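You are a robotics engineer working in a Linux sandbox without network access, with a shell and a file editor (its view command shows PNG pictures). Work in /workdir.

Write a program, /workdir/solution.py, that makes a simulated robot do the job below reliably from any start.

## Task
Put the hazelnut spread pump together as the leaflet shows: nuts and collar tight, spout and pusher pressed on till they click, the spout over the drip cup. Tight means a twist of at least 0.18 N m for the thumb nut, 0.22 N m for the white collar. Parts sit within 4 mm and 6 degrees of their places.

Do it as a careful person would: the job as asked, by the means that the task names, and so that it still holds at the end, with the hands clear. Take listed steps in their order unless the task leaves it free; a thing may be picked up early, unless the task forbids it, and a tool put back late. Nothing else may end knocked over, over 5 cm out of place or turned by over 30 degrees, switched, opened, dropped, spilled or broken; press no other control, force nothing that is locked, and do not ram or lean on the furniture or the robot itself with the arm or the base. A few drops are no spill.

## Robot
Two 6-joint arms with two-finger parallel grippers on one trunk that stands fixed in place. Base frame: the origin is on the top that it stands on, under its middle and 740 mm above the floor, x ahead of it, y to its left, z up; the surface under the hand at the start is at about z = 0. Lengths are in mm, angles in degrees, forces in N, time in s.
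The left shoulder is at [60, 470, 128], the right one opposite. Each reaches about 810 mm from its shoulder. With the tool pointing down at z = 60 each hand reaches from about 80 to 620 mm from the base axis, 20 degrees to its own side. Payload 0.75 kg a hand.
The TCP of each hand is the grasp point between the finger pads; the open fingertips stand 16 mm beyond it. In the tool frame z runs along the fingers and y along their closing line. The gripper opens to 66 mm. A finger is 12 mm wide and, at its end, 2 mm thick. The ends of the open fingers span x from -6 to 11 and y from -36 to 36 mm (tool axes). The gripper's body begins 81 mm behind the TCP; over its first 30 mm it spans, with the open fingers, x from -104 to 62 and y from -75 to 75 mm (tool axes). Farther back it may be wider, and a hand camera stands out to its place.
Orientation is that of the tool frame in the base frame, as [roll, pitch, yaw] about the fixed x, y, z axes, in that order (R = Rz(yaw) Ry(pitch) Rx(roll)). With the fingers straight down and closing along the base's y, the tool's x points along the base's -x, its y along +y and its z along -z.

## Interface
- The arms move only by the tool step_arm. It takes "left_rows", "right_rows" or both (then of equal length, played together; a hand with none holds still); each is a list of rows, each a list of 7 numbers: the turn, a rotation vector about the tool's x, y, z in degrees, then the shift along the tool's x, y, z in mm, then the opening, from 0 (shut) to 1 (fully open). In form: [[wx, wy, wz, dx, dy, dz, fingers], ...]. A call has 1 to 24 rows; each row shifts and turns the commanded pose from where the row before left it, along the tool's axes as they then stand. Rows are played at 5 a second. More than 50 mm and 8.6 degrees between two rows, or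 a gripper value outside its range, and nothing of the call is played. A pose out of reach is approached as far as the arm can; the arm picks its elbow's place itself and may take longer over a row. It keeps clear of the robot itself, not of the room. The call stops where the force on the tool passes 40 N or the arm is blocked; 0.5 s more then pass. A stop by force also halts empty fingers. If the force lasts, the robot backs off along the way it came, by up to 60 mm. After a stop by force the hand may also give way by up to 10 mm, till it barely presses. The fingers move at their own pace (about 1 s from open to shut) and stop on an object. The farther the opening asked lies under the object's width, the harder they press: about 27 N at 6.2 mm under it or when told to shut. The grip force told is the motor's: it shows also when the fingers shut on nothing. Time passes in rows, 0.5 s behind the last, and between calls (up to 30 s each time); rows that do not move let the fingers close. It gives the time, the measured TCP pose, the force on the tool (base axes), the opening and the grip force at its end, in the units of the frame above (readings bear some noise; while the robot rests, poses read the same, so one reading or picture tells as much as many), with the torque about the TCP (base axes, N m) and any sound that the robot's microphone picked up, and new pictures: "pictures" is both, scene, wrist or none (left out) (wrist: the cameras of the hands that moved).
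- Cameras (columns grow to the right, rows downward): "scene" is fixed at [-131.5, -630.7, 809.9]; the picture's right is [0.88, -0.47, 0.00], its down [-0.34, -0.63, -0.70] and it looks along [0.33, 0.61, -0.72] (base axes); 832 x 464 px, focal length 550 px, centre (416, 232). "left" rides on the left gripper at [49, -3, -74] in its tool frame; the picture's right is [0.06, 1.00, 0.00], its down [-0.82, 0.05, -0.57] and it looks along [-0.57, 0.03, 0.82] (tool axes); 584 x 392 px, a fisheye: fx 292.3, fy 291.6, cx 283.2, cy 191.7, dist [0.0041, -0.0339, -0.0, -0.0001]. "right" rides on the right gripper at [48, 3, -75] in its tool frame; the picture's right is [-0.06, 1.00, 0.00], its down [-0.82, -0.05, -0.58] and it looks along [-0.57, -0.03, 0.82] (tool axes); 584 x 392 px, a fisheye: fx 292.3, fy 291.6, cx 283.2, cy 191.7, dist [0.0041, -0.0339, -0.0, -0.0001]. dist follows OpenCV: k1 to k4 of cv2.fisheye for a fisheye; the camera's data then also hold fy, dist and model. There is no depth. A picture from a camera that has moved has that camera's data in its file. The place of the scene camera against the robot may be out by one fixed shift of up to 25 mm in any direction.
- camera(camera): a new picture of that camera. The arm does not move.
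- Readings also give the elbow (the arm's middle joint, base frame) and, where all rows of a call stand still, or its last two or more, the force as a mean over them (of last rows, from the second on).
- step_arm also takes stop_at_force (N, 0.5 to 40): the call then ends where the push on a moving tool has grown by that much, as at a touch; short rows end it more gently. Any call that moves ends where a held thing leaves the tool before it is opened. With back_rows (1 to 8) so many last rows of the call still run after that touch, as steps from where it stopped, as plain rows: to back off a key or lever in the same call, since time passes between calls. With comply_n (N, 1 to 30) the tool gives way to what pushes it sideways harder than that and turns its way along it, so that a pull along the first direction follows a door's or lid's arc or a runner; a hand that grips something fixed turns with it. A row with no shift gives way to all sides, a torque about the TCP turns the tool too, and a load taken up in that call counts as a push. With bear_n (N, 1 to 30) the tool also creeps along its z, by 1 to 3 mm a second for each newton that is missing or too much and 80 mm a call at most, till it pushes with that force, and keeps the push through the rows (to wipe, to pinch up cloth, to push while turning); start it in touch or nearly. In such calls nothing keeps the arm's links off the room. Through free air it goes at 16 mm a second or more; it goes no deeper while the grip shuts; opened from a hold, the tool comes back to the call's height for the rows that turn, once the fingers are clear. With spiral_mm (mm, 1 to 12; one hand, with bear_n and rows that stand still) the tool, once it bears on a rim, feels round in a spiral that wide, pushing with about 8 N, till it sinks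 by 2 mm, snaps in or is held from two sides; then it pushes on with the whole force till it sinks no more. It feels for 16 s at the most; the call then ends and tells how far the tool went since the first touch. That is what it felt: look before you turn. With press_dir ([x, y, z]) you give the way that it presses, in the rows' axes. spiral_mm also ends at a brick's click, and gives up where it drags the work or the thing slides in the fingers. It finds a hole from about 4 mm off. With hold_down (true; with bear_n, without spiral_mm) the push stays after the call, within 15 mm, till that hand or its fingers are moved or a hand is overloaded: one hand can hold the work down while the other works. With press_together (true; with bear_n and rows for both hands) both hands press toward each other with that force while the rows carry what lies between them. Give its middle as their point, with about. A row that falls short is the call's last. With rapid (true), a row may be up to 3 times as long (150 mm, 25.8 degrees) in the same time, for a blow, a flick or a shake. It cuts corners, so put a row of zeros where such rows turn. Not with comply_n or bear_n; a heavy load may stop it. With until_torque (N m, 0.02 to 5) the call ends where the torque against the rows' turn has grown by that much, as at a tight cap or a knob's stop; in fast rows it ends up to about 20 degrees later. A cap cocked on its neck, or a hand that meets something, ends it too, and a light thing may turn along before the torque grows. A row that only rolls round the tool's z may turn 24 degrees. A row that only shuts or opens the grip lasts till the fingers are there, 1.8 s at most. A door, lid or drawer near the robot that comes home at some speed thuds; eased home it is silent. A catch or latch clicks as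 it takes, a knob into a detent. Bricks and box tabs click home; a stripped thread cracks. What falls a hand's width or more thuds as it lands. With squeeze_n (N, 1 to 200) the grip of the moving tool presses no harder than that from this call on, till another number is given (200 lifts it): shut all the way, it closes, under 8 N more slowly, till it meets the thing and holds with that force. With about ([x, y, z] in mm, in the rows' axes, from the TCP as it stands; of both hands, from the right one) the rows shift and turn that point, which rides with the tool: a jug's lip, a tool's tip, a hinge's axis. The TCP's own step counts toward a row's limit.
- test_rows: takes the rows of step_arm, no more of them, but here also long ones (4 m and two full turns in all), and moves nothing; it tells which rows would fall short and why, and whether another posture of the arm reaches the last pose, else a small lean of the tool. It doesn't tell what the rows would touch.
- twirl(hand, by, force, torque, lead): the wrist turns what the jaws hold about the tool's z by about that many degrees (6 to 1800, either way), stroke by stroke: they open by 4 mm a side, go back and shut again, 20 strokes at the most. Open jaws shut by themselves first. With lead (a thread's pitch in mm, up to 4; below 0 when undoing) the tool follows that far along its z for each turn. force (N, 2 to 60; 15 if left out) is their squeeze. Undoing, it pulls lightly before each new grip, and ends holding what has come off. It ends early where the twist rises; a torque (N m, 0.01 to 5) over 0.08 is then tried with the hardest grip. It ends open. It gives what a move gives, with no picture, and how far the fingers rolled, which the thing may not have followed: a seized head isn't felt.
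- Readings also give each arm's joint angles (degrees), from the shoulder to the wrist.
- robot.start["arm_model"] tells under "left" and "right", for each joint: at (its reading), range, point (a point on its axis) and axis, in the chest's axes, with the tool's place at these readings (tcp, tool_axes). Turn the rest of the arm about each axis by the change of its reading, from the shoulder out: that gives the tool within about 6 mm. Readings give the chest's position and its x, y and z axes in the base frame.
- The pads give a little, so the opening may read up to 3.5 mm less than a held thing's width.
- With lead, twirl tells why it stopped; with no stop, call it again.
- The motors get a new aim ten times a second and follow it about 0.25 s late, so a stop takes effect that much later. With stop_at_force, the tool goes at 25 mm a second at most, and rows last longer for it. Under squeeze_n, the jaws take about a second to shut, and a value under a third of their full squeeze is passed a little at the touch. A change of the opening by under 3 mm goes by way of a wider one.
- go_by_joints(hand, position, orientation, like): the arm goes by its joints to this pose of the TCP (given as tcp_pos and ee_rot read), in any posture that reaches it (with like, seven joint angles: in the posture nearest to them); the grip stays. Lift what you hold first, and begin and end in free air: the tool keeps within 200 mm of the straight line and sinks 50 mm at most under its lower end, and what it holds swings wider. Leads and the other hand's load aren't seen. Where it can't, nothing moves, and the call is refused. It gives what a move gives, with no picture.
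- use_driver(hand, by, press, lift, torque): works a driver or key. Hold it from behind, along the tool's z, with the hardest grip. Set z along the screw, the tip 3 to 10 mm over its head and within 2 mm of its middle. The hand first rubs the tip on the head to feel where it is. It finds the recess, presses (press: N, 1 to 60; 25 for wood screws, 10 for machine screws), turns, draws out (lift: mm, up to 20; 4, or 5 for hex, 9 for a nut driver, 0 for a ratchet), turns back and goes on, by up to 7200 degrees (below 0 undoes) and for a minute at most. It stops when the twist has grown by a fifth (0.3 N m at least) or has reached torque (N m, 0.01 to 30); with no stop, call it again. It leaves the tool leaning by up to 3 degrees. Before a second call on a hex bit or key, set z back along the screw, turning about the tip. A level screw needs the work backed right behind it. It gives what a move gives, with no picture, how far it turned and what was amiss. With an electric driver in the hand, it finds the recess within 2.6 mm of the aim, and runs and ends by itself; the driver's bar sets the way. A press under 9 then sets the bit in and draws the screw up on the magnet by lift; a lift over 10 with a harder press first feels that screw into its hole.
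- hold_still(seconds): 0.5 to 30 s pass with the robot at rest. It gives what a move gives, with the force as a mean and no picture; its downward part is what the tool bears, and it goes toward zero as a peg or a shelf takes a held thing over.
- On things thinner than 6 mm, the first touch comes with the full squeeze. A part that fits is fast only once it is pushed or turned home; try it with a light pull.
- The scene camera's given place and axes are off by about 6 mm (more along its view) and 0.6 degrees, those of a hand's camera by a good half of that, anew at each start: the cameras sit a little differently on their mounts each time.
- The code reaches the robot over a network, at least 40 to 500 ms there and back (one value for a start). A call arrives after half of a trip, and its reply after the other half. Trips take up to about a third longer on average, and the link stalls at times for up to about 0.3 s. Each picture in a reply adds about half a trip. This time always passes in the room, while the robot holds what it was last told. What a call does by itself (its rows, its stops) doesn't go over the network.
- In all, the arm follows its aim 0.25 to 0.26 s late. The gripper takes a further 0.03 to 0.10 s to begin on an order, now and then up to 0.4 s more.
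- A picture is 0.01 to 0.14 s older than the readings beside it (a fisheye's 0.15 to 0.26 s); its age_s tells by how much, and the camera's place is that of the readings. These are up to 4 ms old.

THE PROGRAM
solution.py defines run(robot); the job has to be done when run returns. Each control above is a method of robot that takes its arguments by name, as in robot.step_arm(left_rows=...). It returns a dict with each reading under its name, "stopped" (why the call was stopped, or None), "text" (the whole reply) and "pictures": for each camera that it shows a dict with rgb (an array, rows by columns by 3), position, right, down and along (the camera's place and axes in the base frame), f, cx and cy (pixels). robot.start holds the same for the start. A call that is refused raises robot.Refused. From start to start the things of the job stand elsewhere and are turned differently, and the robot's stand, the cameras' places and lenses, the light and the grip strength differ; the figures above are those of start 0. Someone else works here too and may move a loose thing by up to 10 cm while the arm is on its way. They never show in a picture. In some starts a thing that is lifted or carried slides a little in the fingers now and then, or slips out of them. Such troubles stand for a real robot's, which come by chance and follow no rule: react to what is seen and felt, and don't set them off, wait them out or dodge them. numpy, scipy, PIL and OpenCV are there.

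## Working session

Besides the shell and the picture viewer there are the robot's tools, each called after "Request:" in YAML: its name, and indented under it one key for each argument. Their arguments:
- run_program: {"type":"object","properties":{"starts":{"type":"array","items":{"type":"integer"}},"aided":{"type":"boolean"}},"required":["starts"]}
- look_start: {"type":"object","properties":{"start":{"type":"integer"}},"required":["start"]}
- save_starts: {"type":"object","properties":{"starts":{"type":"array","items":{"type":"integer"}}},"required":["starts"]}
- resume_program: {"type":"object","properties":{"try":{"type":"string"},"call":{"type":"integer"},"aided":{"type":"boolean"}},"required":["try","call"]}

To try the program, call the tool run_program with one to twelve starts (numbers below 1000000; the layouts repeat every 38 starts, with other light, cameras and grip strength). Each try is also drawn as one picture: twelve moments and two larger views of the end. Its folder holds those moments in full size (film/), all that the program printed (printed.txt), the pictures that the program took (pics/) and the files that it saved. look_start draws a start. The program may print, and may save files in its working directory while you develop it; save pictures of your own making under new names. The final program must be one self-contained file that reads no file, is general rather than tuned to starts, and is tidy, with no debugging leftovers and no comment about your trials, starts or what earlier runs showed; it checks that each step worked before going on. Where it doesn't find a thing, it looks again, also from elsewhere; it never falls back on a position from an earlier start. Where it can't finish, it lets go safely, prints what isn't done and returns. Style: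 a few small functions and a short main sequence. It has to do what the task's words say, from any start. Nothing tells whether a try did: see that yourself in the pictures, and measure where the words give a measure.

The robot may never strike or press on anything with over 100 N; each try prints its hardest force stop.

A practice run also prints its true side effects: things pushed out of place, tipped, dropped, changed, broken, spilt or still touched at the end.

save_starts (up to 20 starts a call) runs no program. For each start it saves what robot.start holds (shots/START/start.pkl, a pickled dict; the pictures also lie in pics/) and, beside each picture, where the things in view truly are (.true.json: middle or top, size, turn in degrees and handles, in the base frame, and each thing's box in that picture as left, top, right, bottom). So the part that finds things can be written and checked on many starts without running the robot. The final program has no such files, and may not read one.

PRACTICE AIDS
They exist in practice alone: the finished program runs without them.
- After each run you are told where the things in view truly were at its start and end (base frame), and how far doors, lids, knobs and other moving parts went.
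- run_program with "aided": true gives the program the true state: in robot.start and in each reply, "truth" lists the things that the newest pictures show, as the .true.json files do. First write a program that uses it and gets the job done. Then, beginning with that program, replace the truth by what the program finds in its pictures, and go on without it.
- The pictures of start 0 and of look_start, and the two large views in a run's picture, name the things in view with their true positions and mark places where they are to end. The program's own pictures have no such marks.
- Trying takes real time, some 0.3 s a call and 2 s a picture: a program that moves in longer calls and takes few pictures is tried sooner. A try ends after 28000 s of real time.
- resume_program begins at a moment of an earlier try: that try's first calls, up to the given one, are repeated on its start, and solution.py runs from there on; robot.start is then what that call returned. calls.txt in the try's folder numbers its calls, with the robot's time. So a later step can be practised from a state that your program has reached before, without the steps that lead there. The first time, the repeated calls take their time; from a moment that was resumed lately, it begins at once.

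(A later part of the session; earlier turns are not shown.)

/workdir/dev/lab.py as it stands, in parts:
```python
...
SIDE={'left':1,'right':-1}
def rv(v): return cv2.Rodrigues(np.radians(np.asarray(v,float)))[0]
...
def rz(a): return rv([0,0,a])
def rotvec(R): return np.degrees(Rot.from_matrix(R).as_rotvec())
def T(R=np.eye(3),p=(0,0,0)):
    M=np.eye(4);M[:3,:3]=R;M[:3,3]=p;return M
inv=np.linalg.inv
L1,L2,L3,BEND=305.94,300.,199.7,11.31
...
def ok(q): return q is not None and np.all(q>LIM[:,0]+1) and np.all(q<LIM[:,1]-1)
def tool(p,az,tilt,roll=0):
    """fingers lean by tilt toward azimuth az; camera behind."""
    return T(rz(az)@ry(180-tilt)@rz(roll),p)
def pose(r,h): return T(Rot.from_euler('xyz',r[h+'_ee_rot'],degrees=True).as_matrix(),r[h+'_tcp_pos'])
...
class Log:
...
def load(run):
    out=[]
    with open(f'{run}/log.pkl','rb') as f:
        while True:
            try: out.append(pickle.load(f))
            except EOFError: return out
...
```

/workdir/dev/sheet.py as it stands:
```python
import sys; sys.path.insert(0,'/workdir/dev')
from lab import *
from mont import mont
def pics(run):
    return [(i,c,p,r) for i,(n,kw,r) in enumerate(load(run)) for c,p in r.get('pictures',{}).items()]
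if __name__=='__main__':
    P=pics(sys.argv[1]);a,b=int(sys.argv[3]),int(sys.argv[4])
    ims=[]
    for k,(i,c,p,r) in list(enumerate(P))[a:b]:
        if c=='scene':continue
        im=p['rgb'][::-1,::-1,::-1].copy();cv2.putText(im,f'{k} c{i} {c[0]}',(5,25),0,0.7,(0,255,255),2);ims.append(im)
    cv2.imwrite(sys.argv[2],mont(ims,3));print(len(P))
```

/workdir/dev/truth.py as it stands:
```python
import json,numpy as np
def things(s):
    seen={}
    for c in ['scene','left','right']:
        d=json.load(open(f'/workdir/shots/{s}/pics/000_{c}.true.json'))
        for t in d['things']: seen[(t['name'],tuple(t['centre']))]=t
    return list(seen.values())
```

View /tmp/a.png

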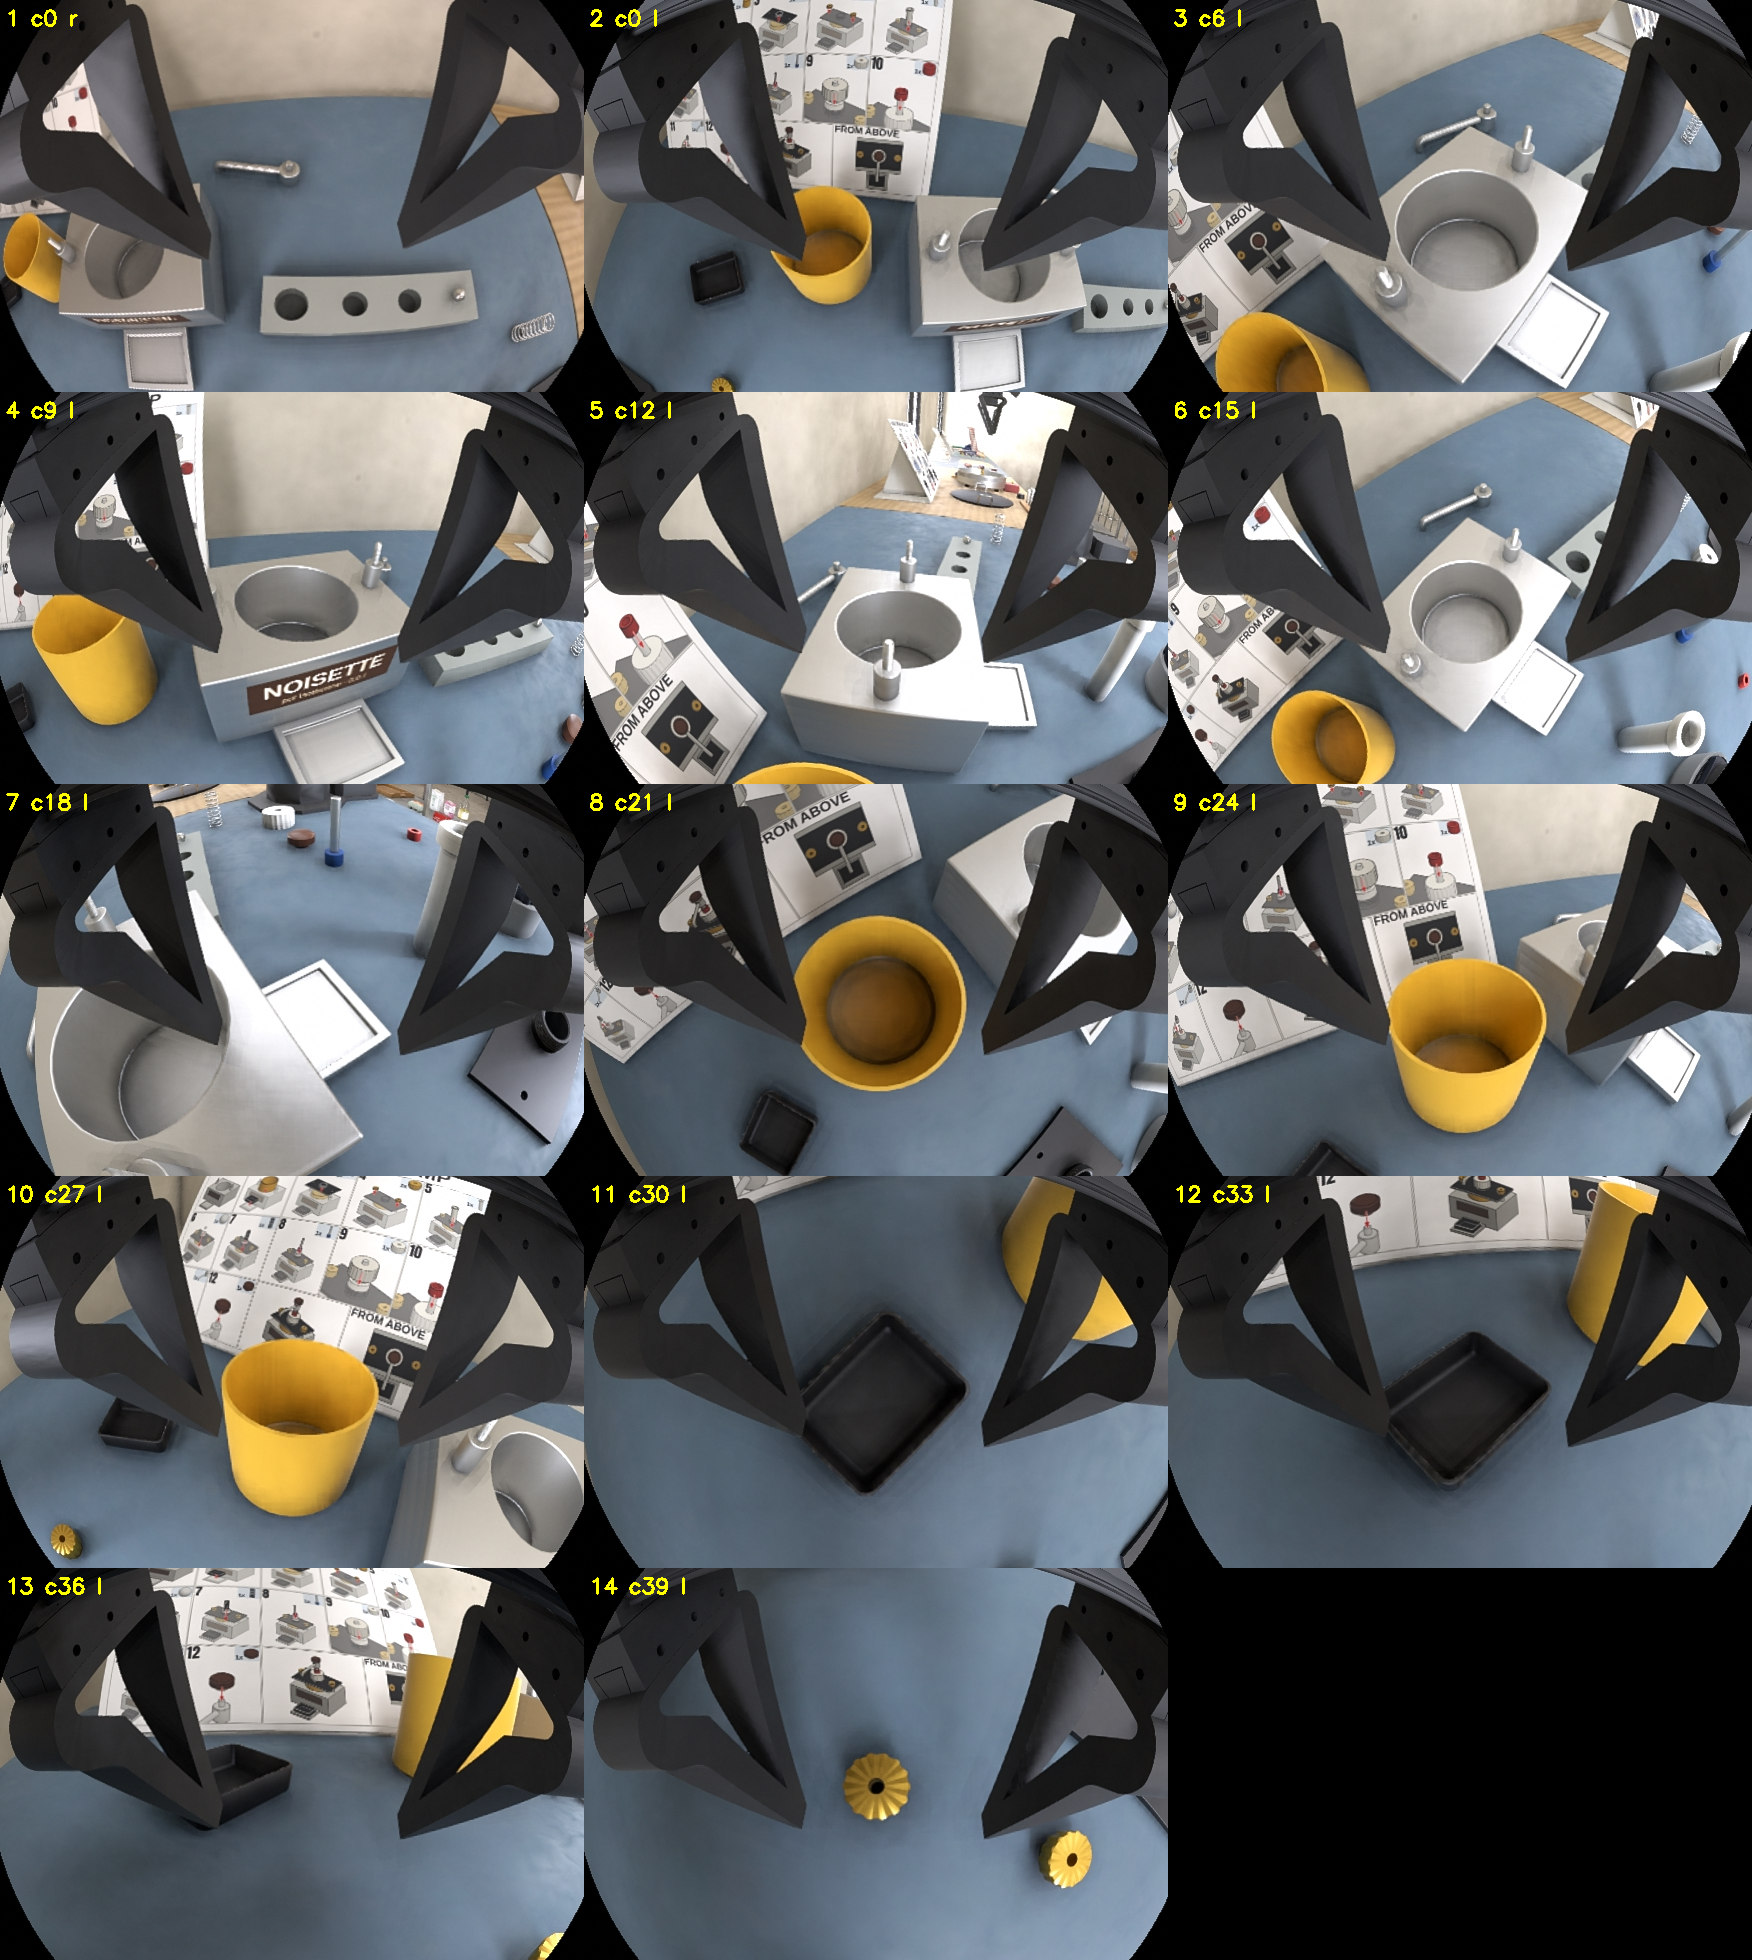

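View /tmp/b.png

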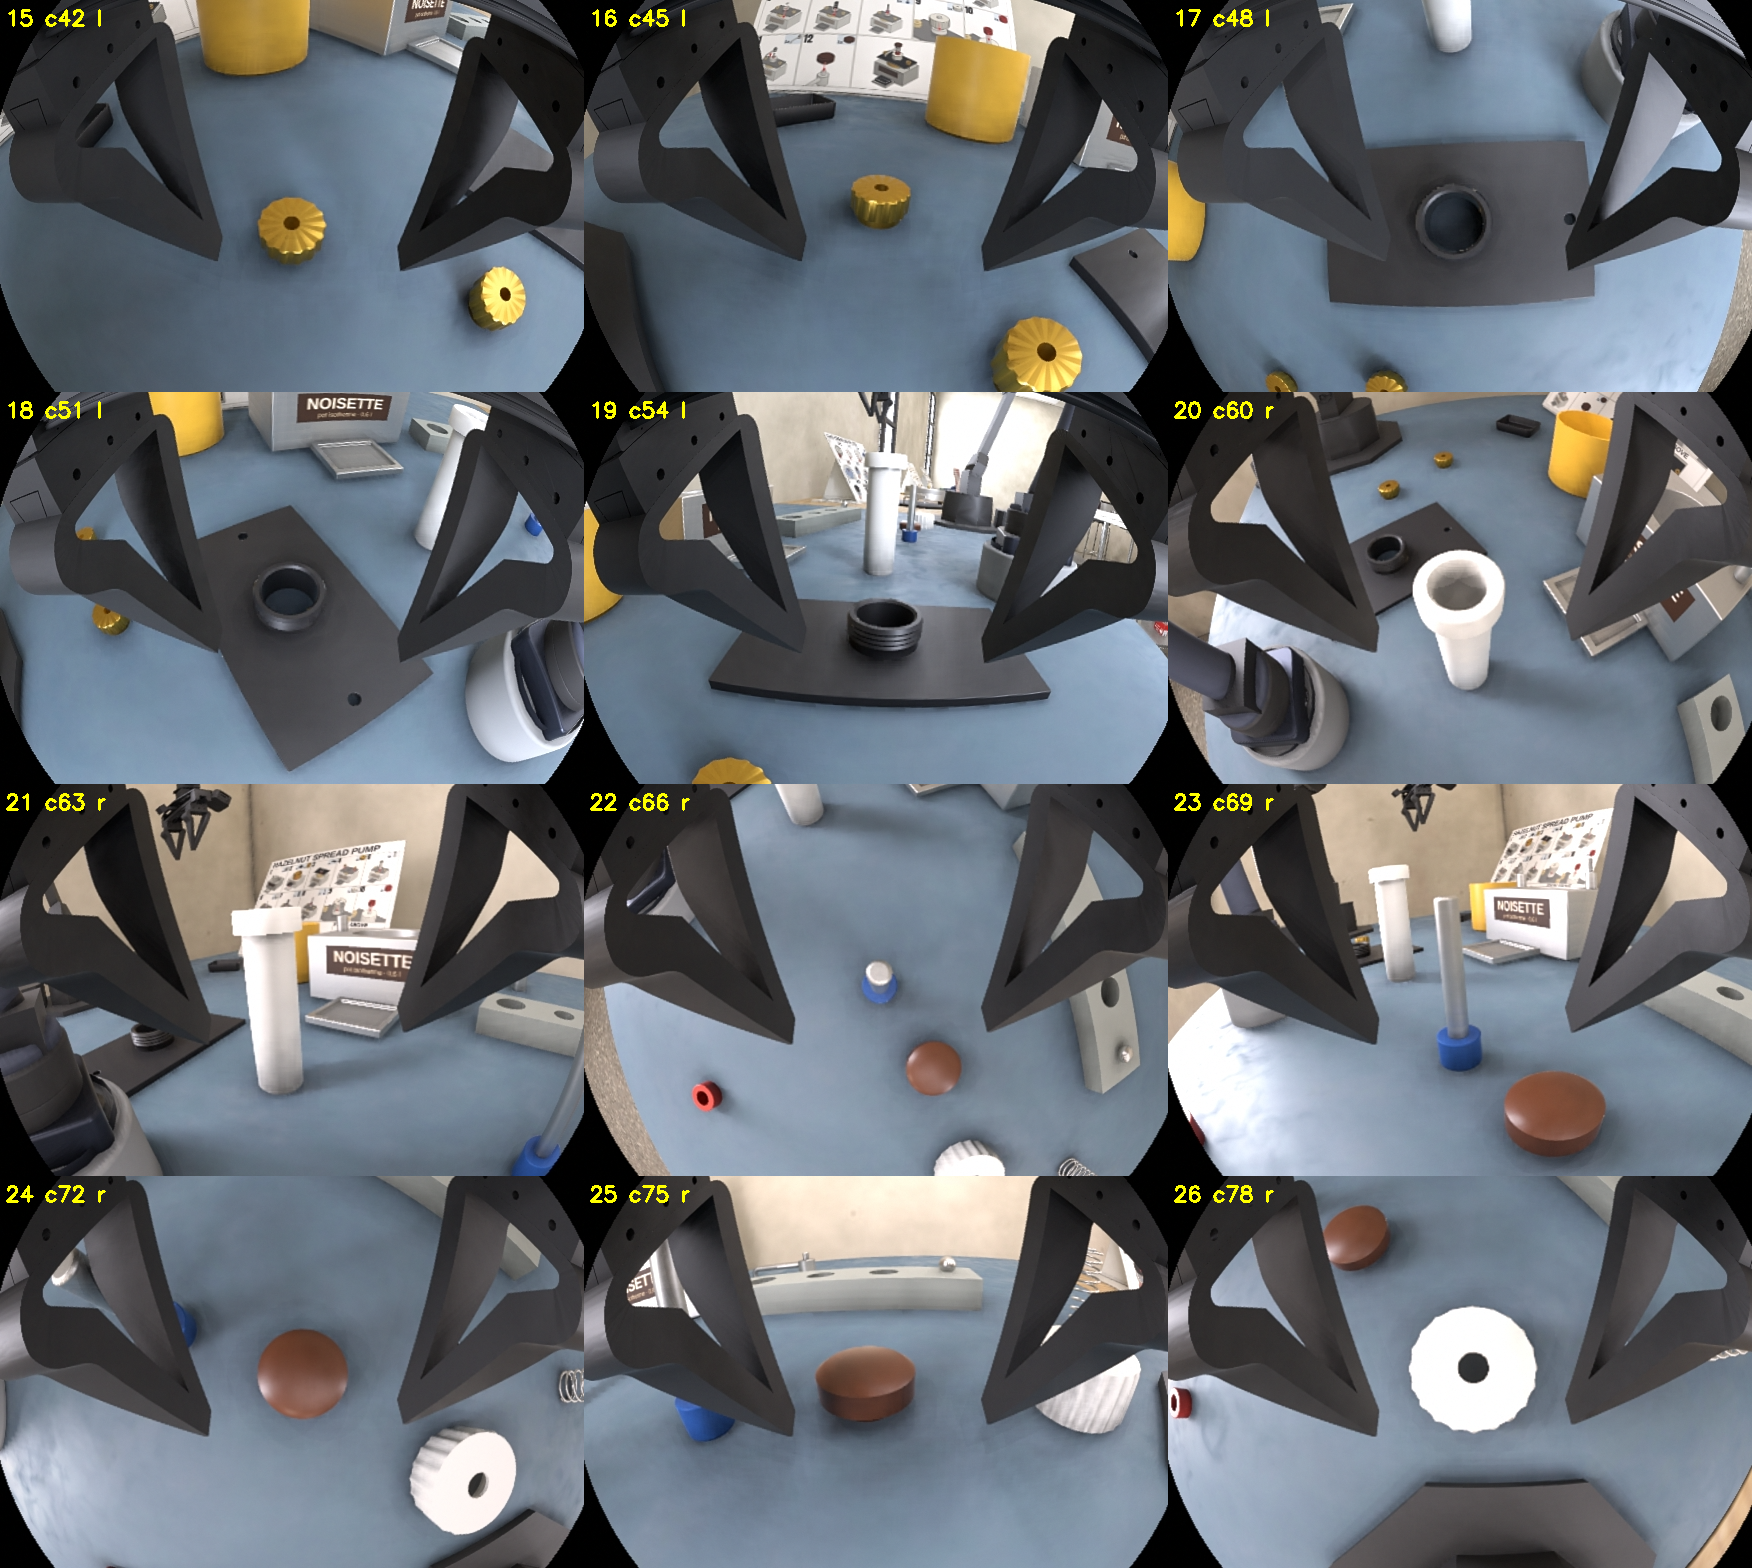

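View /tmp/c.png

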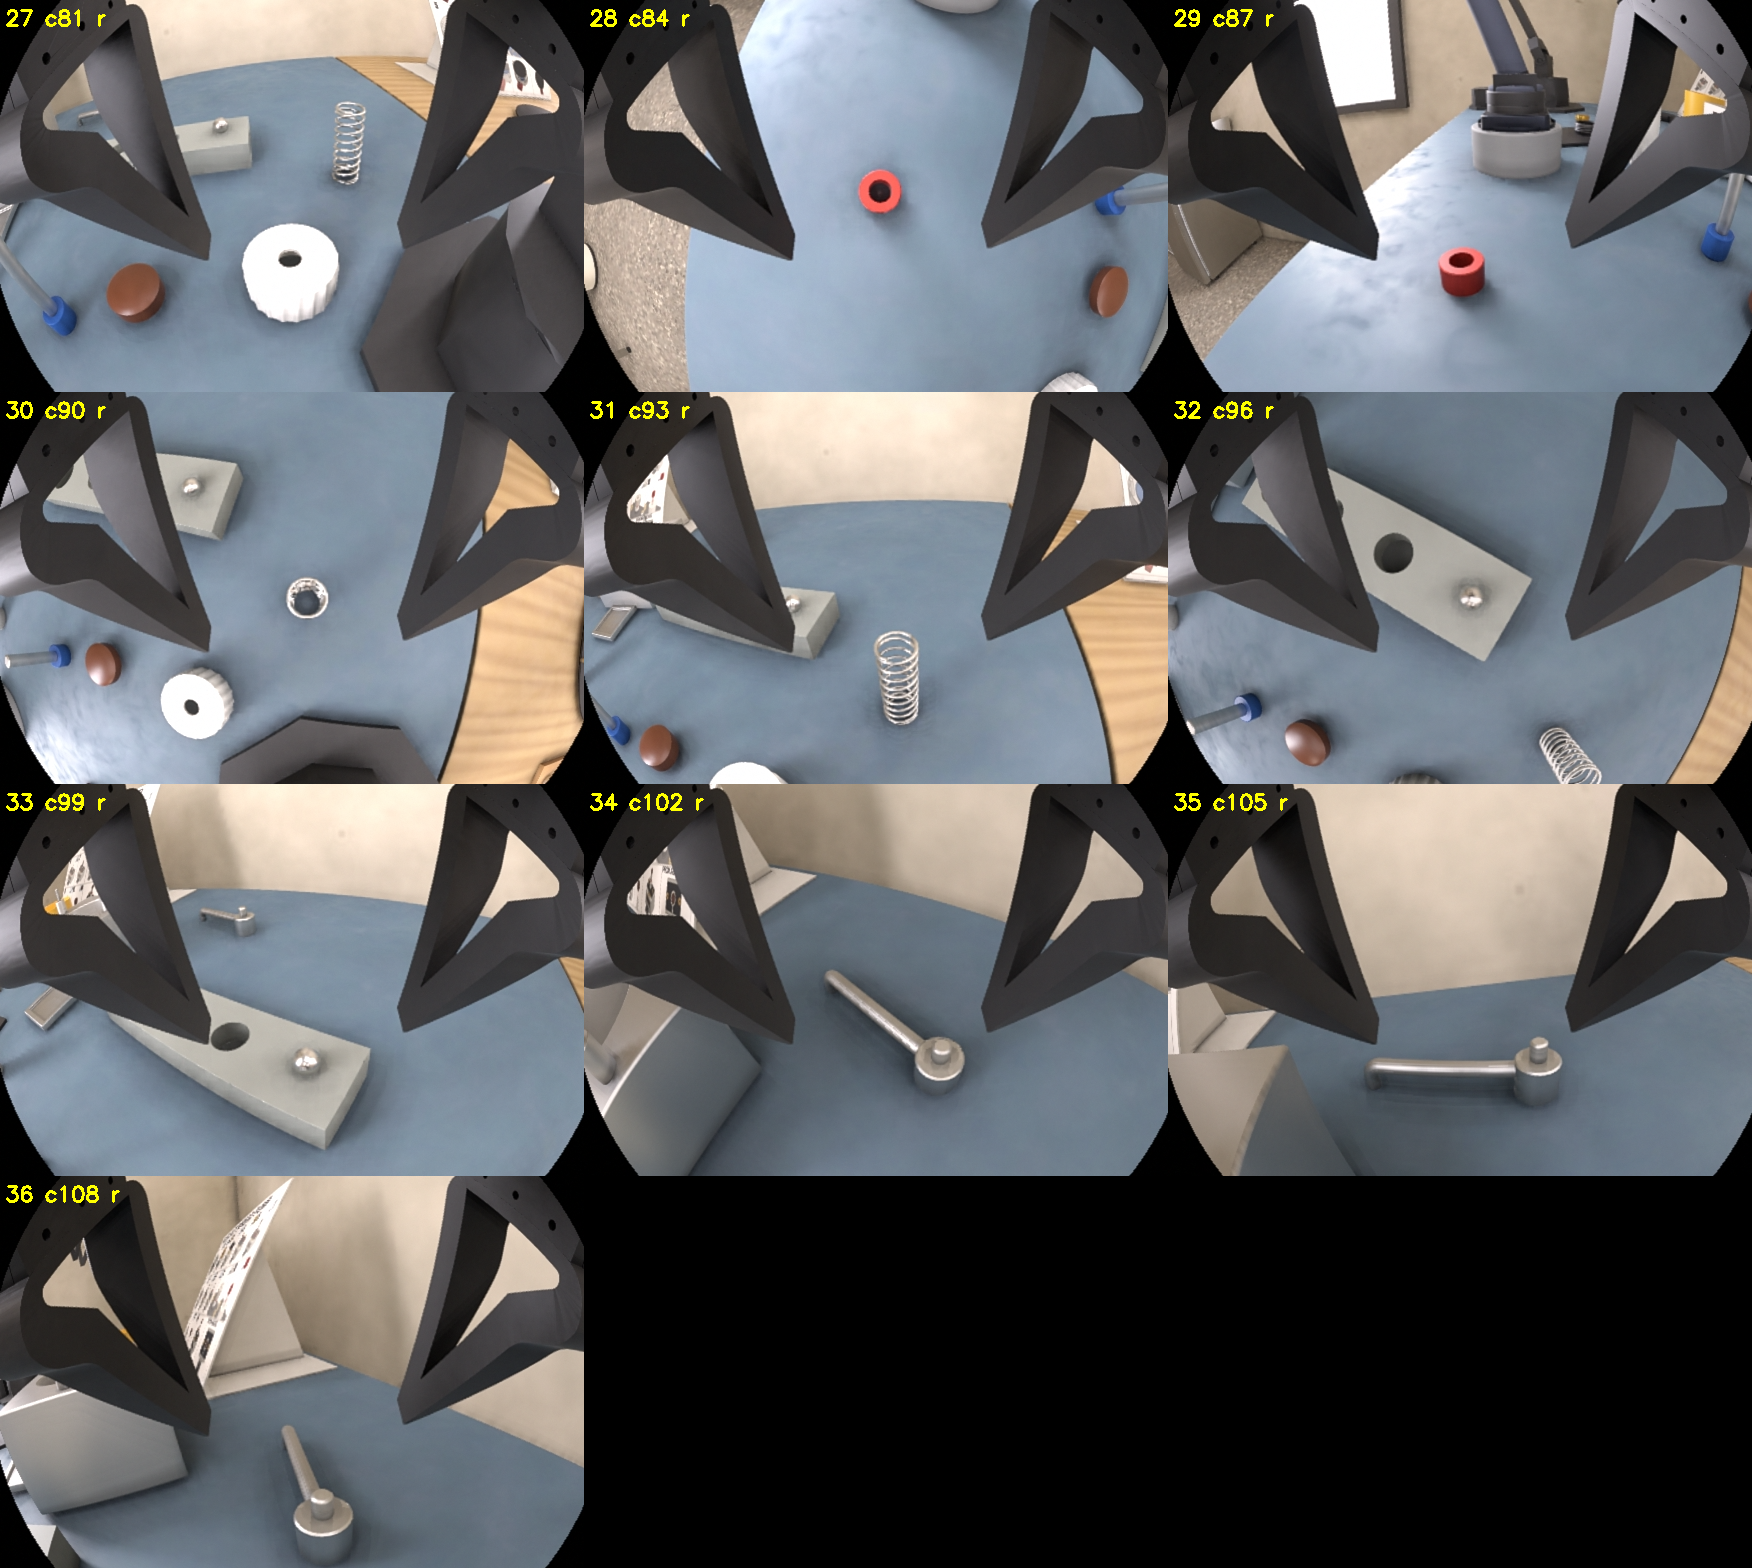

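```bash
cd /workdir; export OMP_NUM_THREADS=1; cat runs/006_start0/printed.txt; cd dev; cat errfit.py | head -30; python3 errfit2.py | grep -A2 -E "^(left|right) (t|rtgl) "; python3 -c "
from truth import *
for t in things(0): print(t)
" | cut -c1-260; python3 - <<'E'
from lab import *
L=load('../runs/006_start0')
print(L[3][2]['text']); print(L[3][2].keys())
E
```

```text
1 66.0
0.8 53.0
0.6 40.0
0.4 25.9
0.2 13.2
0 0.1
1 65.7
0 0:-1.34 3:1.75 3.3:2.31 3.6:2.65 3.3:2.37 3:2.40 2.5:2.01 2:1.44 1.5:0.99 1:0.47 0.5:-0.01 0:-0.66 0.5:-0.41 1:0.20 1.5:0.79 2:1.21
1 0:0.04 3:2.12 3.3:2.56 3.6:2.79 3.3:2.80 3:2.82 2.5:2.80 2:2.78 1.5:2.43 1:1.80 0.5:1.29 0:0.69 0.5:0.66 1:0.72 1.5:0.72 2:1.13
2 0:0.27 3:3.12 3.3:3.29 3.6:3.66 3.3:3.68 3:3.45 2.5:3.38 2:2.72 1.5:2.15 1:1.69 0.5:0.98 0:0.51 0.5:0.55 1:0.97 1.5:1.37 2:1.97
3 0:0.99 3:3.28 3.3:3.21 3.6:4.92 3.3:4.86 3:4.01 2.5:3.56 2:3.31 1.5:2.96 1:2.46 0.5:1.99 0:1.40 0.5:1.36 1:1.43 1.5:2.57 2:2.96
4 0:-0.05 3:2.50 3.3:2.48 3.6:3.07 3.3:3.21 3:3.13 2.5:2.56 2:2.11 1.5:2.05 1:1.19 0.5:0.72 0:0.16 0.5:-0.03 1:0.60 1.5:0.92 2:1.41
5 0:-0.84 3:1.39 3.3:1.72 3.6:1.69 3.3:1.67 3:1.71 2.5:1.93 2:1.18 1.5:0.92 1:0.42 0.5:-0.07 0:-0.57 0.5:-0.58 1:0.47 1.5:0.88 2:1.08
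from vis0 import *
F=pickle.load(open(sys.argv[1]+'/fit2.pkl','rb'))
LOG=load(sys.argv[1])
np.set_printoptions(precision=2,suppress=True,linewidth=220)
def grav(h,q):
    ch=chain(h,q);s=SIDE[h]
    coms=[(1,(20,0,220),.79),(2,(0,0,100),.3),(3,(0,0,260),.4),(4,(0,0,40),.1),(5,(-10,0,130),.65)]
    ax=[-s*ch[0][:3,2],ch[1][:3,1],ch[2][:3,1],-s*ch[3][:3,2],ch[4][:3,1],-s*ch[5][:3,2]]
    t=np.zeros(6)
    for k,c,m in coms:
        P=app(ch[k],np.array(c,float))
        for j in range(k+1): t[j]+=ax[j]@np.cross(P-ch[j][:3,3],(0,0,-9.81*m))/1000
    return t
for h in SIDE:
    G=[f for f in F if f['h']==h and f['i'] not in (75,105,36,30,33,39)]
    for f in G:
        f['M']=pose(f['r'],h);f['q']=ik(h,f['M']);f['cam']=inv(f['M'])@campose(f['p']);f['g']=grav(h,f['q'])
        f['dir']=np.sign(f['q']-joints(LOG[max(0,f['i']-1)][2],h))
    def res(x,mode):
        o=[]
        for f in G:
            dq=x[:6].copy()
            if mode>=1: dq=dq+x[12:18]*f['g']
            if mode==2: dq=dq+x[18:24]*f['dir']
            if mode==3: dq=dq+x[18:24]*np.tanh(f['g']/.03)
            if mode==4: dq=dq+x[18:24]*np.sin(np.radians(f['q']))+x[24:30]*np.cos(np.radians(f['q']))
            E=inv(fk(h,f['q']+dq)@f['cam']@T(rv(x[6:9]),x[9:12]))@f['C']
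            o.append(np.r_[rotvec(E[:3,:3])*4,E[:3,3]])
        return np.r_[np.concatenate(o),x*.03,x[6:9]*1,x[9:12]*.1]
    for mode in range(5):
{'name': 'pump housing', 'centre': [352.0, 30.0, 64.0], 'size': [176.0, 206.0, 127.0], 'yaw': -84.0, 'tilt': 0, 'foot_top_z': [0.0, 127.0], 'box': [348, -18, 537, 209]}
{'name': 'yellow liner', 'centre': [389.0, 216.0, 47.0], 'size': [98.0, 96.0, 93.0], 'yaw': 101.0, 'tilt': 0, 'foot_top_z': [0.0, 93.0], 'box': [509, 82, 584, 181]}
{'name': 'pump cover', 'centre': [110.0, 141.0, 12.0], 'size': [176.0, 104.0, 24.0], 'yaw': 17.0, 'tilt': 0, 'foot_top_z': [0.0, 24.0], 'box': [432, -95, 560, 32]}
{'name': 'white barrel', 'centre': [154.0, 4.0, 61.0], 'size': [42.0, 42.0, 122.0], 'yaw': -124.0, 'tilt': 0, 'foot_top_z': [0.0, 122.0], 'box': [365, -114, 506, -20]}
{'name': 'valve ball', 'centre': [326.0, -314.0, 35.0], 'size': [16.0, 16.0, 16.0], 'yaw': -96.0, 'tilt': 0, 'foot_top_z': [27.0, 43.0], 'box': [117, 89, 133, 105]}
{'name': 'return spring', 'centre': [254.0, -417.0, 35.0], 'size': [24.0, 23.0, 70.0], 'yaw': 163.0, 'tilt': 0, 'foot_top_z': [0.0, 70.0], 'box': [25, 43, 76, 83]}
{'name': 'blue piston', 'centre': [153.0, -173.0, 46.0], 'size': [25.0, 25.0, 92.0], 'yaw': 83.0, 'tilt': 0, 'foot_top_z': [0.0, 92.0], 'box': [200, -110, 256, -60]}
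{'name': 'red portion ring', 'centre': [-21.0, -202.0, 8.0], 'size': [24.0, 23.0, 16.0], 'yaw': -115.0, 'tilt': 0, 'foot_top_z': [0.0, 16.0]}
{'name': 'drip cup', 'centre': [341.0, 355.0, 9.0], 'size': [70.0, 55.0, 18.0], 'yaw': 121.0, 'tilt': 0, 'foot_top_z': [0.0, 18.0], 'box': [553, 66, 590, 124]}
{'name': 'thumb nut', 'centre': [211.0, 311.0, 8.0], 'size': [28.0, 27.0, 16.0], 'yaw': -92.0, 'tilt': 0, 'foot_top_z': [0.0, 16.0], 'box': [551, 10, 568, 37]}
{'name': 'thumb nut', 'centre': [125.0, 263.0, 8.0], 'size': [28.0, 27.0, 16.0], 'yaw': -43.0, 'tilt': 0, 'foot_top_z': [0.0, 16.0]}
{'name': 'white collar', 'centre': [159.0, -344.0, 14.0], 'size': [56.0, 56.0, 28.0], 'yaw': 118.0, 'tilt': 0, 'foot_top_z': [0.0, 28.0], 'box': [56, -63, 135, 12]}
{'name': 'steel spout', 'centre': [531.0, -95.0, 18.0], 'size': [27.0, 123.0, 37.0], 'yaw': 166.0, 'tilt': 0, 'foot_top_z': [0.0, 37.0], 'box': [285, 203, 370, 232]}
{'name': 'brown pusher', 'centre': [165.0, -243.0, 11.0], 'size': [40.0, 40.0, 21.0], 'yaw': -156.0, 'tilt': 0, 'foot_top_z': [0.0, 21.0], 'box': [144, -73, 197, -30]}
{'name': 'draining block', 'centre': [336.0, -221.0, 14.0], 'size': [240.0, 60.0, 28.0], 'yaw': -96.0, 'tilt': 0, 'foot_top_z': [0.0, 28.0], 'box': [98, 54, 326, 127]}
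{'name': 'pump leaflet', 'centre': [589.0, 315.0, 133.0], 'size': [420.0, 193.0, 265.0], 'yaw': -90.0, 'tilt': 0, 'foot_top_z': [0.0, 265.0], 'box': [434, 162, 597, 348]}
time: 6.8
left_tcp_pos: [300.3, 329.8, 330.6]
left_ee_rot: [-179.5, 29.6, 150.3]
left_ft_force: [4.4, -1.9, 4.7]
left_mean force: [4.58, -2.41, 5.78]
left_ft_torque: [0.12, 0.22, -0.01]
left_finger_gap: 66.0
left_gripper_force: 0.0
left_joint angles: [30.1, -31.6, 0.0, 104.3, 0.3, 77.8, 0.2]
left_elbow: [-28.7, 524.2, 414.8]
right_tcp_pos: [452.8, -333.4, 323.1]
right_ee_rot: [178.9, 49.0, -165.9]
right_ft_force: [6.9, 3.5, 3.8]
right_mean force: [7.18, 4.07, 4.5]
right_ft_torque: [-0.1, 0.24, -0.03]
right_finger_gap: 66.0
right_gripper_force: 0.0
right_joint angles: [21.3, -17.5, 0.0, 103.3, -6.1, 45.6, 8.9]
right_elbow: [28.1, -482.8, 432.2]
right joints allow a turn about the tool's z of: [160.0, -180.0]
chest position: [-0.1, 0.1, 128.1]
chest axes: [[1.0, 0.0, 0.0], [0.0, 1.0, 0.0], [0.0, 0.0, 1.0]]
dict_keys(['stopped', 'text', 'time', 'left_tcp_pos', 'left_ee_rot', 'left_ft_force', 'left_mean force', 'left_ft_torque', 'left_finger_gap', 'left_gripper_force', 'left_joint angles', 'left_elbow', 'right_tcp_pos', 'right_ee_rot', 'right_ft_force', 'right_mean force', 'right_ft_torque', 'right_finger_gap', 'right_gripper_force', 'right_joint angles', 'right_elbow', "right joints allow a turn about the tool's z of", 'chest position', 'chest axes', 'truth', 'pictures'])Traceback (most recent call last):
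  File "/workdir/dev/errfit2.py", line 2, in <module>
    exec(open('errfit.py').read().split('for h in SIDE:\n    G=')[0])
    ~~~~^^^^^^^^^^^^^^^^^^^^^^^^^^^^^^^^^^^^^^^^^^^^^^^^^^^^^^^^^^^^^
  File "<string>", line 2, in <module>
IndexError: list index out of range
```

```bash
cd /workdir/dev; export OMP_NUM_THREADS=1; python3 errfit2.py ../runs/005_start0 | grep -A2 -E "^(left|right) (t|rtgl) "; python3 fing.py | head -24; sed -n 1,40p bundle0.py | cut -c1-220
```

```text
left t rms [0.29 0.18 0.07 0.79 1.02 0.43] 
  off [-0.66  0.1   0.03  2.02 -2.19  2.25] mount [ 0.11  0.03 -0.04  3.64  6.14 -3.84] 
  flex [-0. -0.  0. -0. -0. -0.] [-0.   -0.    0.   -6.67  1.63  0.05  0.    0.  ]
--
left rtgl rms [0.18 0.14 0.13 0.61 0.65 0.31] 
  off [-0.32 -0.21 -0.07  1.95 -2.05  2.32] mount [ 0.13  0.06 -0.    3.69  7.45 -5.58] 
  flex [-0.   -0.04 -0.03 -0.67 -0.57  2.32] [ 0.44  0.5   0.31 -6.03  0.54 -2.71 -0.3  -1.76]
right t rms [0.24 0.14 0.15 0.7  1.02 1.5 ] 
  off [-0.72 -0.18  0.09  2.15  1.6   1.44] mount [-0.15  0.31  0.16  2.35 -0.4   3.45] 
  flex [ 0.  0. -0. -0.  0. -0.] [-0.    0.   -0.    5.5  -2.32 -1.04  0.    0.  ]
--
right rtgl rms [0.22 0.14 0.13 0.65 1.04 1.44] 
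  off [-0.35 -0.11  0.24  2.13  1.67  1.45] mount [-0.17  0.27  0.15  2.49 -0.35  3.23] 
  flex [-0.    0.01 -0.09  0.09 -0.17  1.76] [ 0.09  0.05 -0.36  5.74 -2.13 -2.55  0.66 -0.8 ]
[ 9.19 -0.12 11.66 -0.39  1.7 ] 0.8125672353864957
[-17.17   4.78] [-0.53 -0.38 -2.52 -1.37 -0.56 -1.74]
[14.8  11.88] [-0.18 -0.72  0.09 -1.65 -2.16  0.11]
[  9.09  -0.11  12.4   -0.87 -16.11   4.15   1.28  14.44  13.62] [ 47.55   4.81 -74.7 ] [ 0.05  0.1  -0.32] 0.12124080348840435
left 0 [ 7.48 13.43  2.66  4.92 -7.12  2.68  0.1 ] [0.19 0.29 0.09 0.51 0.3  0.25]
left 1 [ 3.82 -2.21 -3.09 -0.46 -0.08 -0.18  0.07] [0.15 0.16 0.04 0.29 0.23 0.08]
left 2 [-0.95  5.6  -1.51 -0.38  0.3  -0.38  0.07] [0.12 0.13 0.03 0.23 0.18 0.07]
left 3 [ 1.44  4.98 -4.88 -0.28 -0.08 -0.15  0.07] [0.13 0.14 0.03 0.25 0.2  0.08]
left 4 [ 3.75  5.27 -5.09 -0.36 -0.18 -0.57  0.08] [0.13 0.14 0.04 0.25 0.2  0.09]
left 5 [ 6.67 -0.58 -9.27 -0.28  0.15 -0.22  0.05] [0.14 0.14 0.03 0.28 0.23 0.08]
left 6 [ 1.94 -1.84 -3.37 -0.15  0.44 -0.29  0.1 ] [0.15 0.15 0.04 0.27 0.24 0.08]
left 7 [-2.63  1.92 -1.37  0.15 -0.13 -0.23  0.06] [0.11 0.11 0.03 0.19 0.17 0.07]
[ 1.51 -0.72 -3.23 -0.28 -0.14 -0.28  0.07] [2.85 4.6  4.06 1.22 1.43 1.37 0.02]
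right 0 [ 0.01  1.88  0.51 -0.06 -0.26  0.28  0.06] [0.12 0.12 0.03 0.2  0.19 0.07]
right 1 [ 0.7  -6.35  1.48 -1.41 -0.34 -3.54  0.05] [0.15 0.19 0.09 0.34 0.25 0.14]
right 2 [-3.9  -3.89  5.09 -0.96 -0.5  -3.23  0.09] [0.15 0.18 0.08 0.31 0.25 0.13]
right 3 [ 1.59  5.55 -5.11  0.31 -0.29 -0.27  0.08] [0.15 0.13 0.04 0.24 0.24 0.09]
right 4 [ 3.27  1.85 -5.87  0.2   0.03  0.32  0.08] [0.13 0.13 0.03 0.25 0.21 0.08]
right 5 [  5.26   1.69 -12.07   0.21  -0.28  -0.07   0.06] [0.14 0.14 0.04 0.26 0.24 0.09]
right 6 [-0.87  1.91 -1.21 -0.09 -0.17  0.29  0.06] [0.13 0.14 0.03 0.24 0.19 0.07]
right 7 [-0.62 -5.68  2.85 -2.04 -0.66 -4.1   0.07] [0.16 0.19 0.09 0.34 0.25 0.14]
[ 1.42 -0.87 -1.54 -0.04 -0.2  -0.03  0.07] [2.76 5.08 4.25 0.95 0.31 2.35 0.02]
from vis0 import *
import json,os
F=pickle.load(open(sys.argv[1]+'/fit.pkl','rb'));d=dict(DIM)
if os.path.exists('dim.json'): d.update(json.load(open('dim.json')))
else: d.update(sx=72,sr=8,sz=101,pr=3,pz=126,chx=72,chr=3.8,tr=15.5,tubz=15,tubr=5.5,tubl=108,ty0=60)
fixed={'ty0','cx','cy','hx','ballz','spr','spz','cupx','cupy','cupz','puz0','puz1','tubl','spc'}
keys=[k for k in d if k not in fixed]
TH={}
for f in F:
    f['things']=[t for t in f['things'] if t['name'] in shapes(d)]
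    for t in f['things']: TH.setdefault((t['name'],tuple(t['centre'])),[len(TH),frame(t,d),frame(t,d)])
    f['G']=prep(f['p'])
nk=len(keys);nt=3*len(TH);N=nk+nt+6*len(F);d0=dict(d)
for sig in (3,2,1.5,1,1,1):
    H=np.zeros((N,N));b=np.zeros(N);tot=[]
    SS=[shapes({**d,k:d[k]+.01}) for k in keys];S=shapes(d)
    for fi,f in enumerate(F):
        th=[TH[(t['name'],tuple(t['centre']))] for t in f['things']];p=f['p'];C=f['C']
        scene=[(S[t['name']],x[1]) for t,x in zip(f['things'],th)]
        idx,P,u,n,w,O=view(p,scene,C,f['mask']);dd,q=match(f['G'],u,n,sig);w=w*q/(1+(dd/(.5*sig))**2)**2
        w*=np.array([.1 if f['things'][o]['name'] in('return spring','drip cup','brown pusher') else 1 for o in O])
        J=np.zeros((len(P),N));Ci=inv(C);ch=lambda X:((proj(p,app(Ci,X))-u)*n).sum(1)/.01
        for j,e in enumerate(np.eye(6)*.01): J[:,nk+nt+6*fi+j]=ch(app(C@inv(T(rv(e[:3]),e[3:]))@Ci,P))
        off=0
        for o,(t,x) in enumerate(zip(f['things'],th)):
            m=O==o;own=samples([scene[o]],C)[0]
            if m.any():
                for j,e in enumerate(np.eye(3)*.01): J[m,nk+3*x[0]+j]=ch(app(x[1]@T(rz(e[2]),(e[0],e[1],0))@inv(x[1]),P))[m]
                for j,S2 in enumerate(SS):
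                    if any(not(np.all(a.size==c.size) and a.z0==c.z0 and a.z1==c.z1 and a.bore==c.bore and np.all(a.at==c.at)) for a,c in zip(S2[t['name']],S[t['name']])):
                        X=P.copy();X[m]=samples([(S2[t['name']],x[1])],C)[0][idx[m]-off];J[m,j]=ch(X)[m]
            off+=len(own)
        H+=(J.T*w)@J;b+=(J.T*w)@dd;tot.append(((w*dd*dd).sum(),w.sum()))
    H[np.diag_indices(N)]+=1e-2
    for j,k in enumerate(keys): H[j,j]+=.05;b[j]+=.05*(d0[k]-d[k])
    for k,(j,M,M0) in TH.items():
        E=inv(M)@M0;e=np.r_[E[:2,3],rotvec(E[:3,:3])[2]];W=np.array([8,8,8.])*(.02 if k[0] in('pump housing','steel spout') else 1)
        H[nk+3*j:nk+3*j+3,nk+3*j:nk+3*j+3]+=np.diag(W);b[nk+3*j:nk+3*j+3]+=W*e
    x=np.linalg.solve(H,b)
    for j,k in enumerate(keys): d[k]+=x[j]
```

```bash
cd /workdir; cat > dev/mech.py <<'E'
"""Mechanics probes on start 0 with a known calibration."""
from lab import *
np.set_printoptions(precision=1,suppress=True,linewidth=200)
CAL={'left':([-0.66,0.1,0.03,2.02,-2.19,2.25],[-6.67,1.63,0.05]),'right':([-0.72,-0.18,0.09,2.15,1.6,1.44],[5.5,-2.32,-1.04])}
def up(M,z): return T(p=(0,0,z))@M
def mv(M,d): return T(p=d)@M
class Hand:
    def __init__(s,robot,h):
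        s.robot=robot;s.h=h;s.r=robot.start;s.aim=pose(s.r,h);s.g=s.r[h+'_finger_gap']/66 if s.r[h+'_gripper_force']<2 else 0;s.g=min(1,max(0,s.g));s.bias=np.zeros(6)
        s.off,s.base=map(np.array,CAL[h]);s.goal=s.M
    def fk(s,q): return T(p=s.base)@fk(s.h,q+s.off)
    def ik(s,M):
        q=ik(s.h,T(p=-s.base)@M);assert ok(q),(M,q);return q-s.off
    @property
    def q(s): return ik(s.h,pose(s.r,s.h))
    @property
    def M(s): return s.fk(s.q)
    def azim(s,p): return np.degrees(np.arctan2(p[1]-470*SIDE[s.h],p[0]-60))
    def state(s,tag='',ref=None):
        r=s.r;h=s.h;ref=s.goal if ref is None else ref
        print(f"[{r['time']:.1f}] {tag}: at",s.M[:3,3],'err',s.M[:3,3]-ref[:3,3],rotvec(s.M[:3,:3]@ref[:3,:3].T),'F',np.array(r.get(h+'_mean force',r[h+'_ft_force'])),'T',r[h+'_ft_torque'],'gap',r[h+'_finger_gap'],r[h+'_gripper_force'],r['stopped'],
          {k:v for k,v in r.items() if not k.startswith(('left_','right_','chest','truth','pictures','text','time','stopped',"right joints","left joints"))},[l for l in r['text'].split('\n') if not l.startswith(('left','right','chest','time','truth'))])
    def rows(s,qs):
        rows=[]
        for q in qs:
            M=fk(s.h,q+s.bias);D=inv(s.aim)@M;v=rotvec(D[:3,:3]);n=int(max(1,np.ceil(np.linalg.norm(v)/8.5),np.ceil(np.linalg.norm(D[:3,3])/49)));A=s.aim
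            for i in range(1,n+1):
                N=A@T(rv(v*i/n),D[:3,3]*i/n);E=inv(s.aim)@N;rows.append([*map(float,rotvec(E[:3,:3])),*map(float,E[:3,3]),float(s.g)]);s.aim=N
        return rows
    def send(s,rows,still=2,pictures=None,**kw):
        rows=rows+[[0,0,0,0,0,0,float(s.g)]]*still
        while rows:
            k=dict(kw)
            if len(rows)<=24 and pictures: k['pictures']=pictures
            s.r=s.robot.step_arm(**{s.h+'_rows':rows[:24]},**k);rows=rows[24:]
            if s.r['stopped']: s.sync();break
        return s.r
    def sync(s): s.aim=fk(s.h,s.q+s.bias);s.goal=s.M
    def line(s,M,step=30,**kw):
        A=s.goal;v=rotvec(A[:3,:3].T@M[:3,:3]);d=M[:3,3]-A[:3,3]
        n=int(max(1,np.ceil(np.linalg.norm(d)/step),np.ceil(np.linalg.norm(v)/7)));s.goal=M
        return s.send(s.rows([s.ik(T(A[:3,:3]@rv(v*i/n),A[:3,3]+d*i/n)) for i in range(1,n+1)]),**kw)
    def jgo(s,M,**kw):
        q0,q1=s.ik(s.goal),s.ik(M);n=1
        while True:
            Ms=[s.fk(q0+(q1-q0)*i/n) for i in range(n+1)]
            if all(np.linalg.norm(a[:3,3]-b[:3,3])<42 and np.linalg.norm(rotvec(a[:3,:3].T@b[:3,:3]))<8 for a,b in zip(Ms,Ms[1:])):break
            n+=1
        s.goal=M;return s.send(s.rows([q0+(q1-q0)*i/n for i in range(1,n+1)]),**kw)
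    def high(s,A,z):
        B=A.copy();B[2,3]=max(z,A[2,3])
        while not ok(ik(s.h,mv(B,-s.base))) or np.linalg.norm(B[:3,3]-L3*B[:3,2]-(60,470*SIDE[s.h],128))>590: B[:2,3]+=.01*((60,470*SIDE[s.h])-B[:2,3])
        return B
    def hop(s,M,z=230,**kw):
        s.line(s.high(s.goal,z),still=0);s.jgo(s.high(M,z),still=0);return s.line(M,**kw)
    def grip(s,g,**kw): s.g=g;return s.send([],still=1,**kw)
    def settle(s,M,n=4,tol=.5,show=False,D=(1.2,2.2,1.8,2,1.5,1.5),**kw):
        q=s.ik(M);d=np.where(s.ik(up(M,-2))-q<-1e-3,-1,1)*np.array(D);s.goal=M
        for i in range(n):
            s.send(s.rows([q-d,q-d,q-d*.6,q-d*.3,q]),**kw);e=s.q-q
            if show: print('   ',np.round(e,2).tolist(),s.M[:3,3]-M[:3,3])
            if np.linalg.norm((s.M[:3,3]-M[:3,3])*(1,1,.3))<tol and abs(e).max()<.6: break
            if i<n-1: s.bias-=e
    def creep(s,M,n=4,tol=.5,show=False,gain=.8):
        q=s.ik(M);s.goal=M
        for i in range(n):
            s.bias-=gain*(s.q-q);s.send(s.rows([q]))
            if show: print('   ',np.round(s.q-q,2).tolist(),s.M[:3,3]-M[:3,3])
            if np.linalg.norm((s.M[:3,3]-M[:3,3])*(1,1,.3))<tol: break
def truth(r,*names):
    for t in r.get('truth',[]):
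        if not names or any(n in t['name'] for n in names): print('    truth',{k:v for k,v in t.items() if k not in('size',)})
HOUS=T(rz(-84),(352,30,0))@T(p=(0,37,0))
E
cat > solution.py <<'E'
import sys; sys.path.insert(0,'/workdir/dev')
from mech import *
def run(robot):
    robot=Log(robot)
    L,R=Hand(robot,'left'),Hand(robot,'right')
    R.jgo(tool((300,-400,300),15,0))
    for p,t in (((389,30,200),20),((211,311,100),0),((320,100,160),0)):
        M=tool(p,L.azim(p),t)
        L.hop(M);L.state('hop')
        print('settle');L.settle(M,n=7,tol=0,show=True)
        for z in (-5,-10,-20): L.line(up(M,z),step=5);L.state('down')
        L.bias*=0;L.line(up(M,30));L.line(M)
        print('creep');L.creep(M,n=9,tol=0,show=True)
        for z in (-5,-10,-20): L.line(up(M,z),step=5);L.state('down')
    L.hop(tool((250,300,200),-40,0))
    L.send([],still=4);L.state('still')
    L.send([],still=4,bear_n=3);L.state('bear');print(L.r['text'])
    L.send([],still=4);L.state('still')
E
```

```text
(no output)
```

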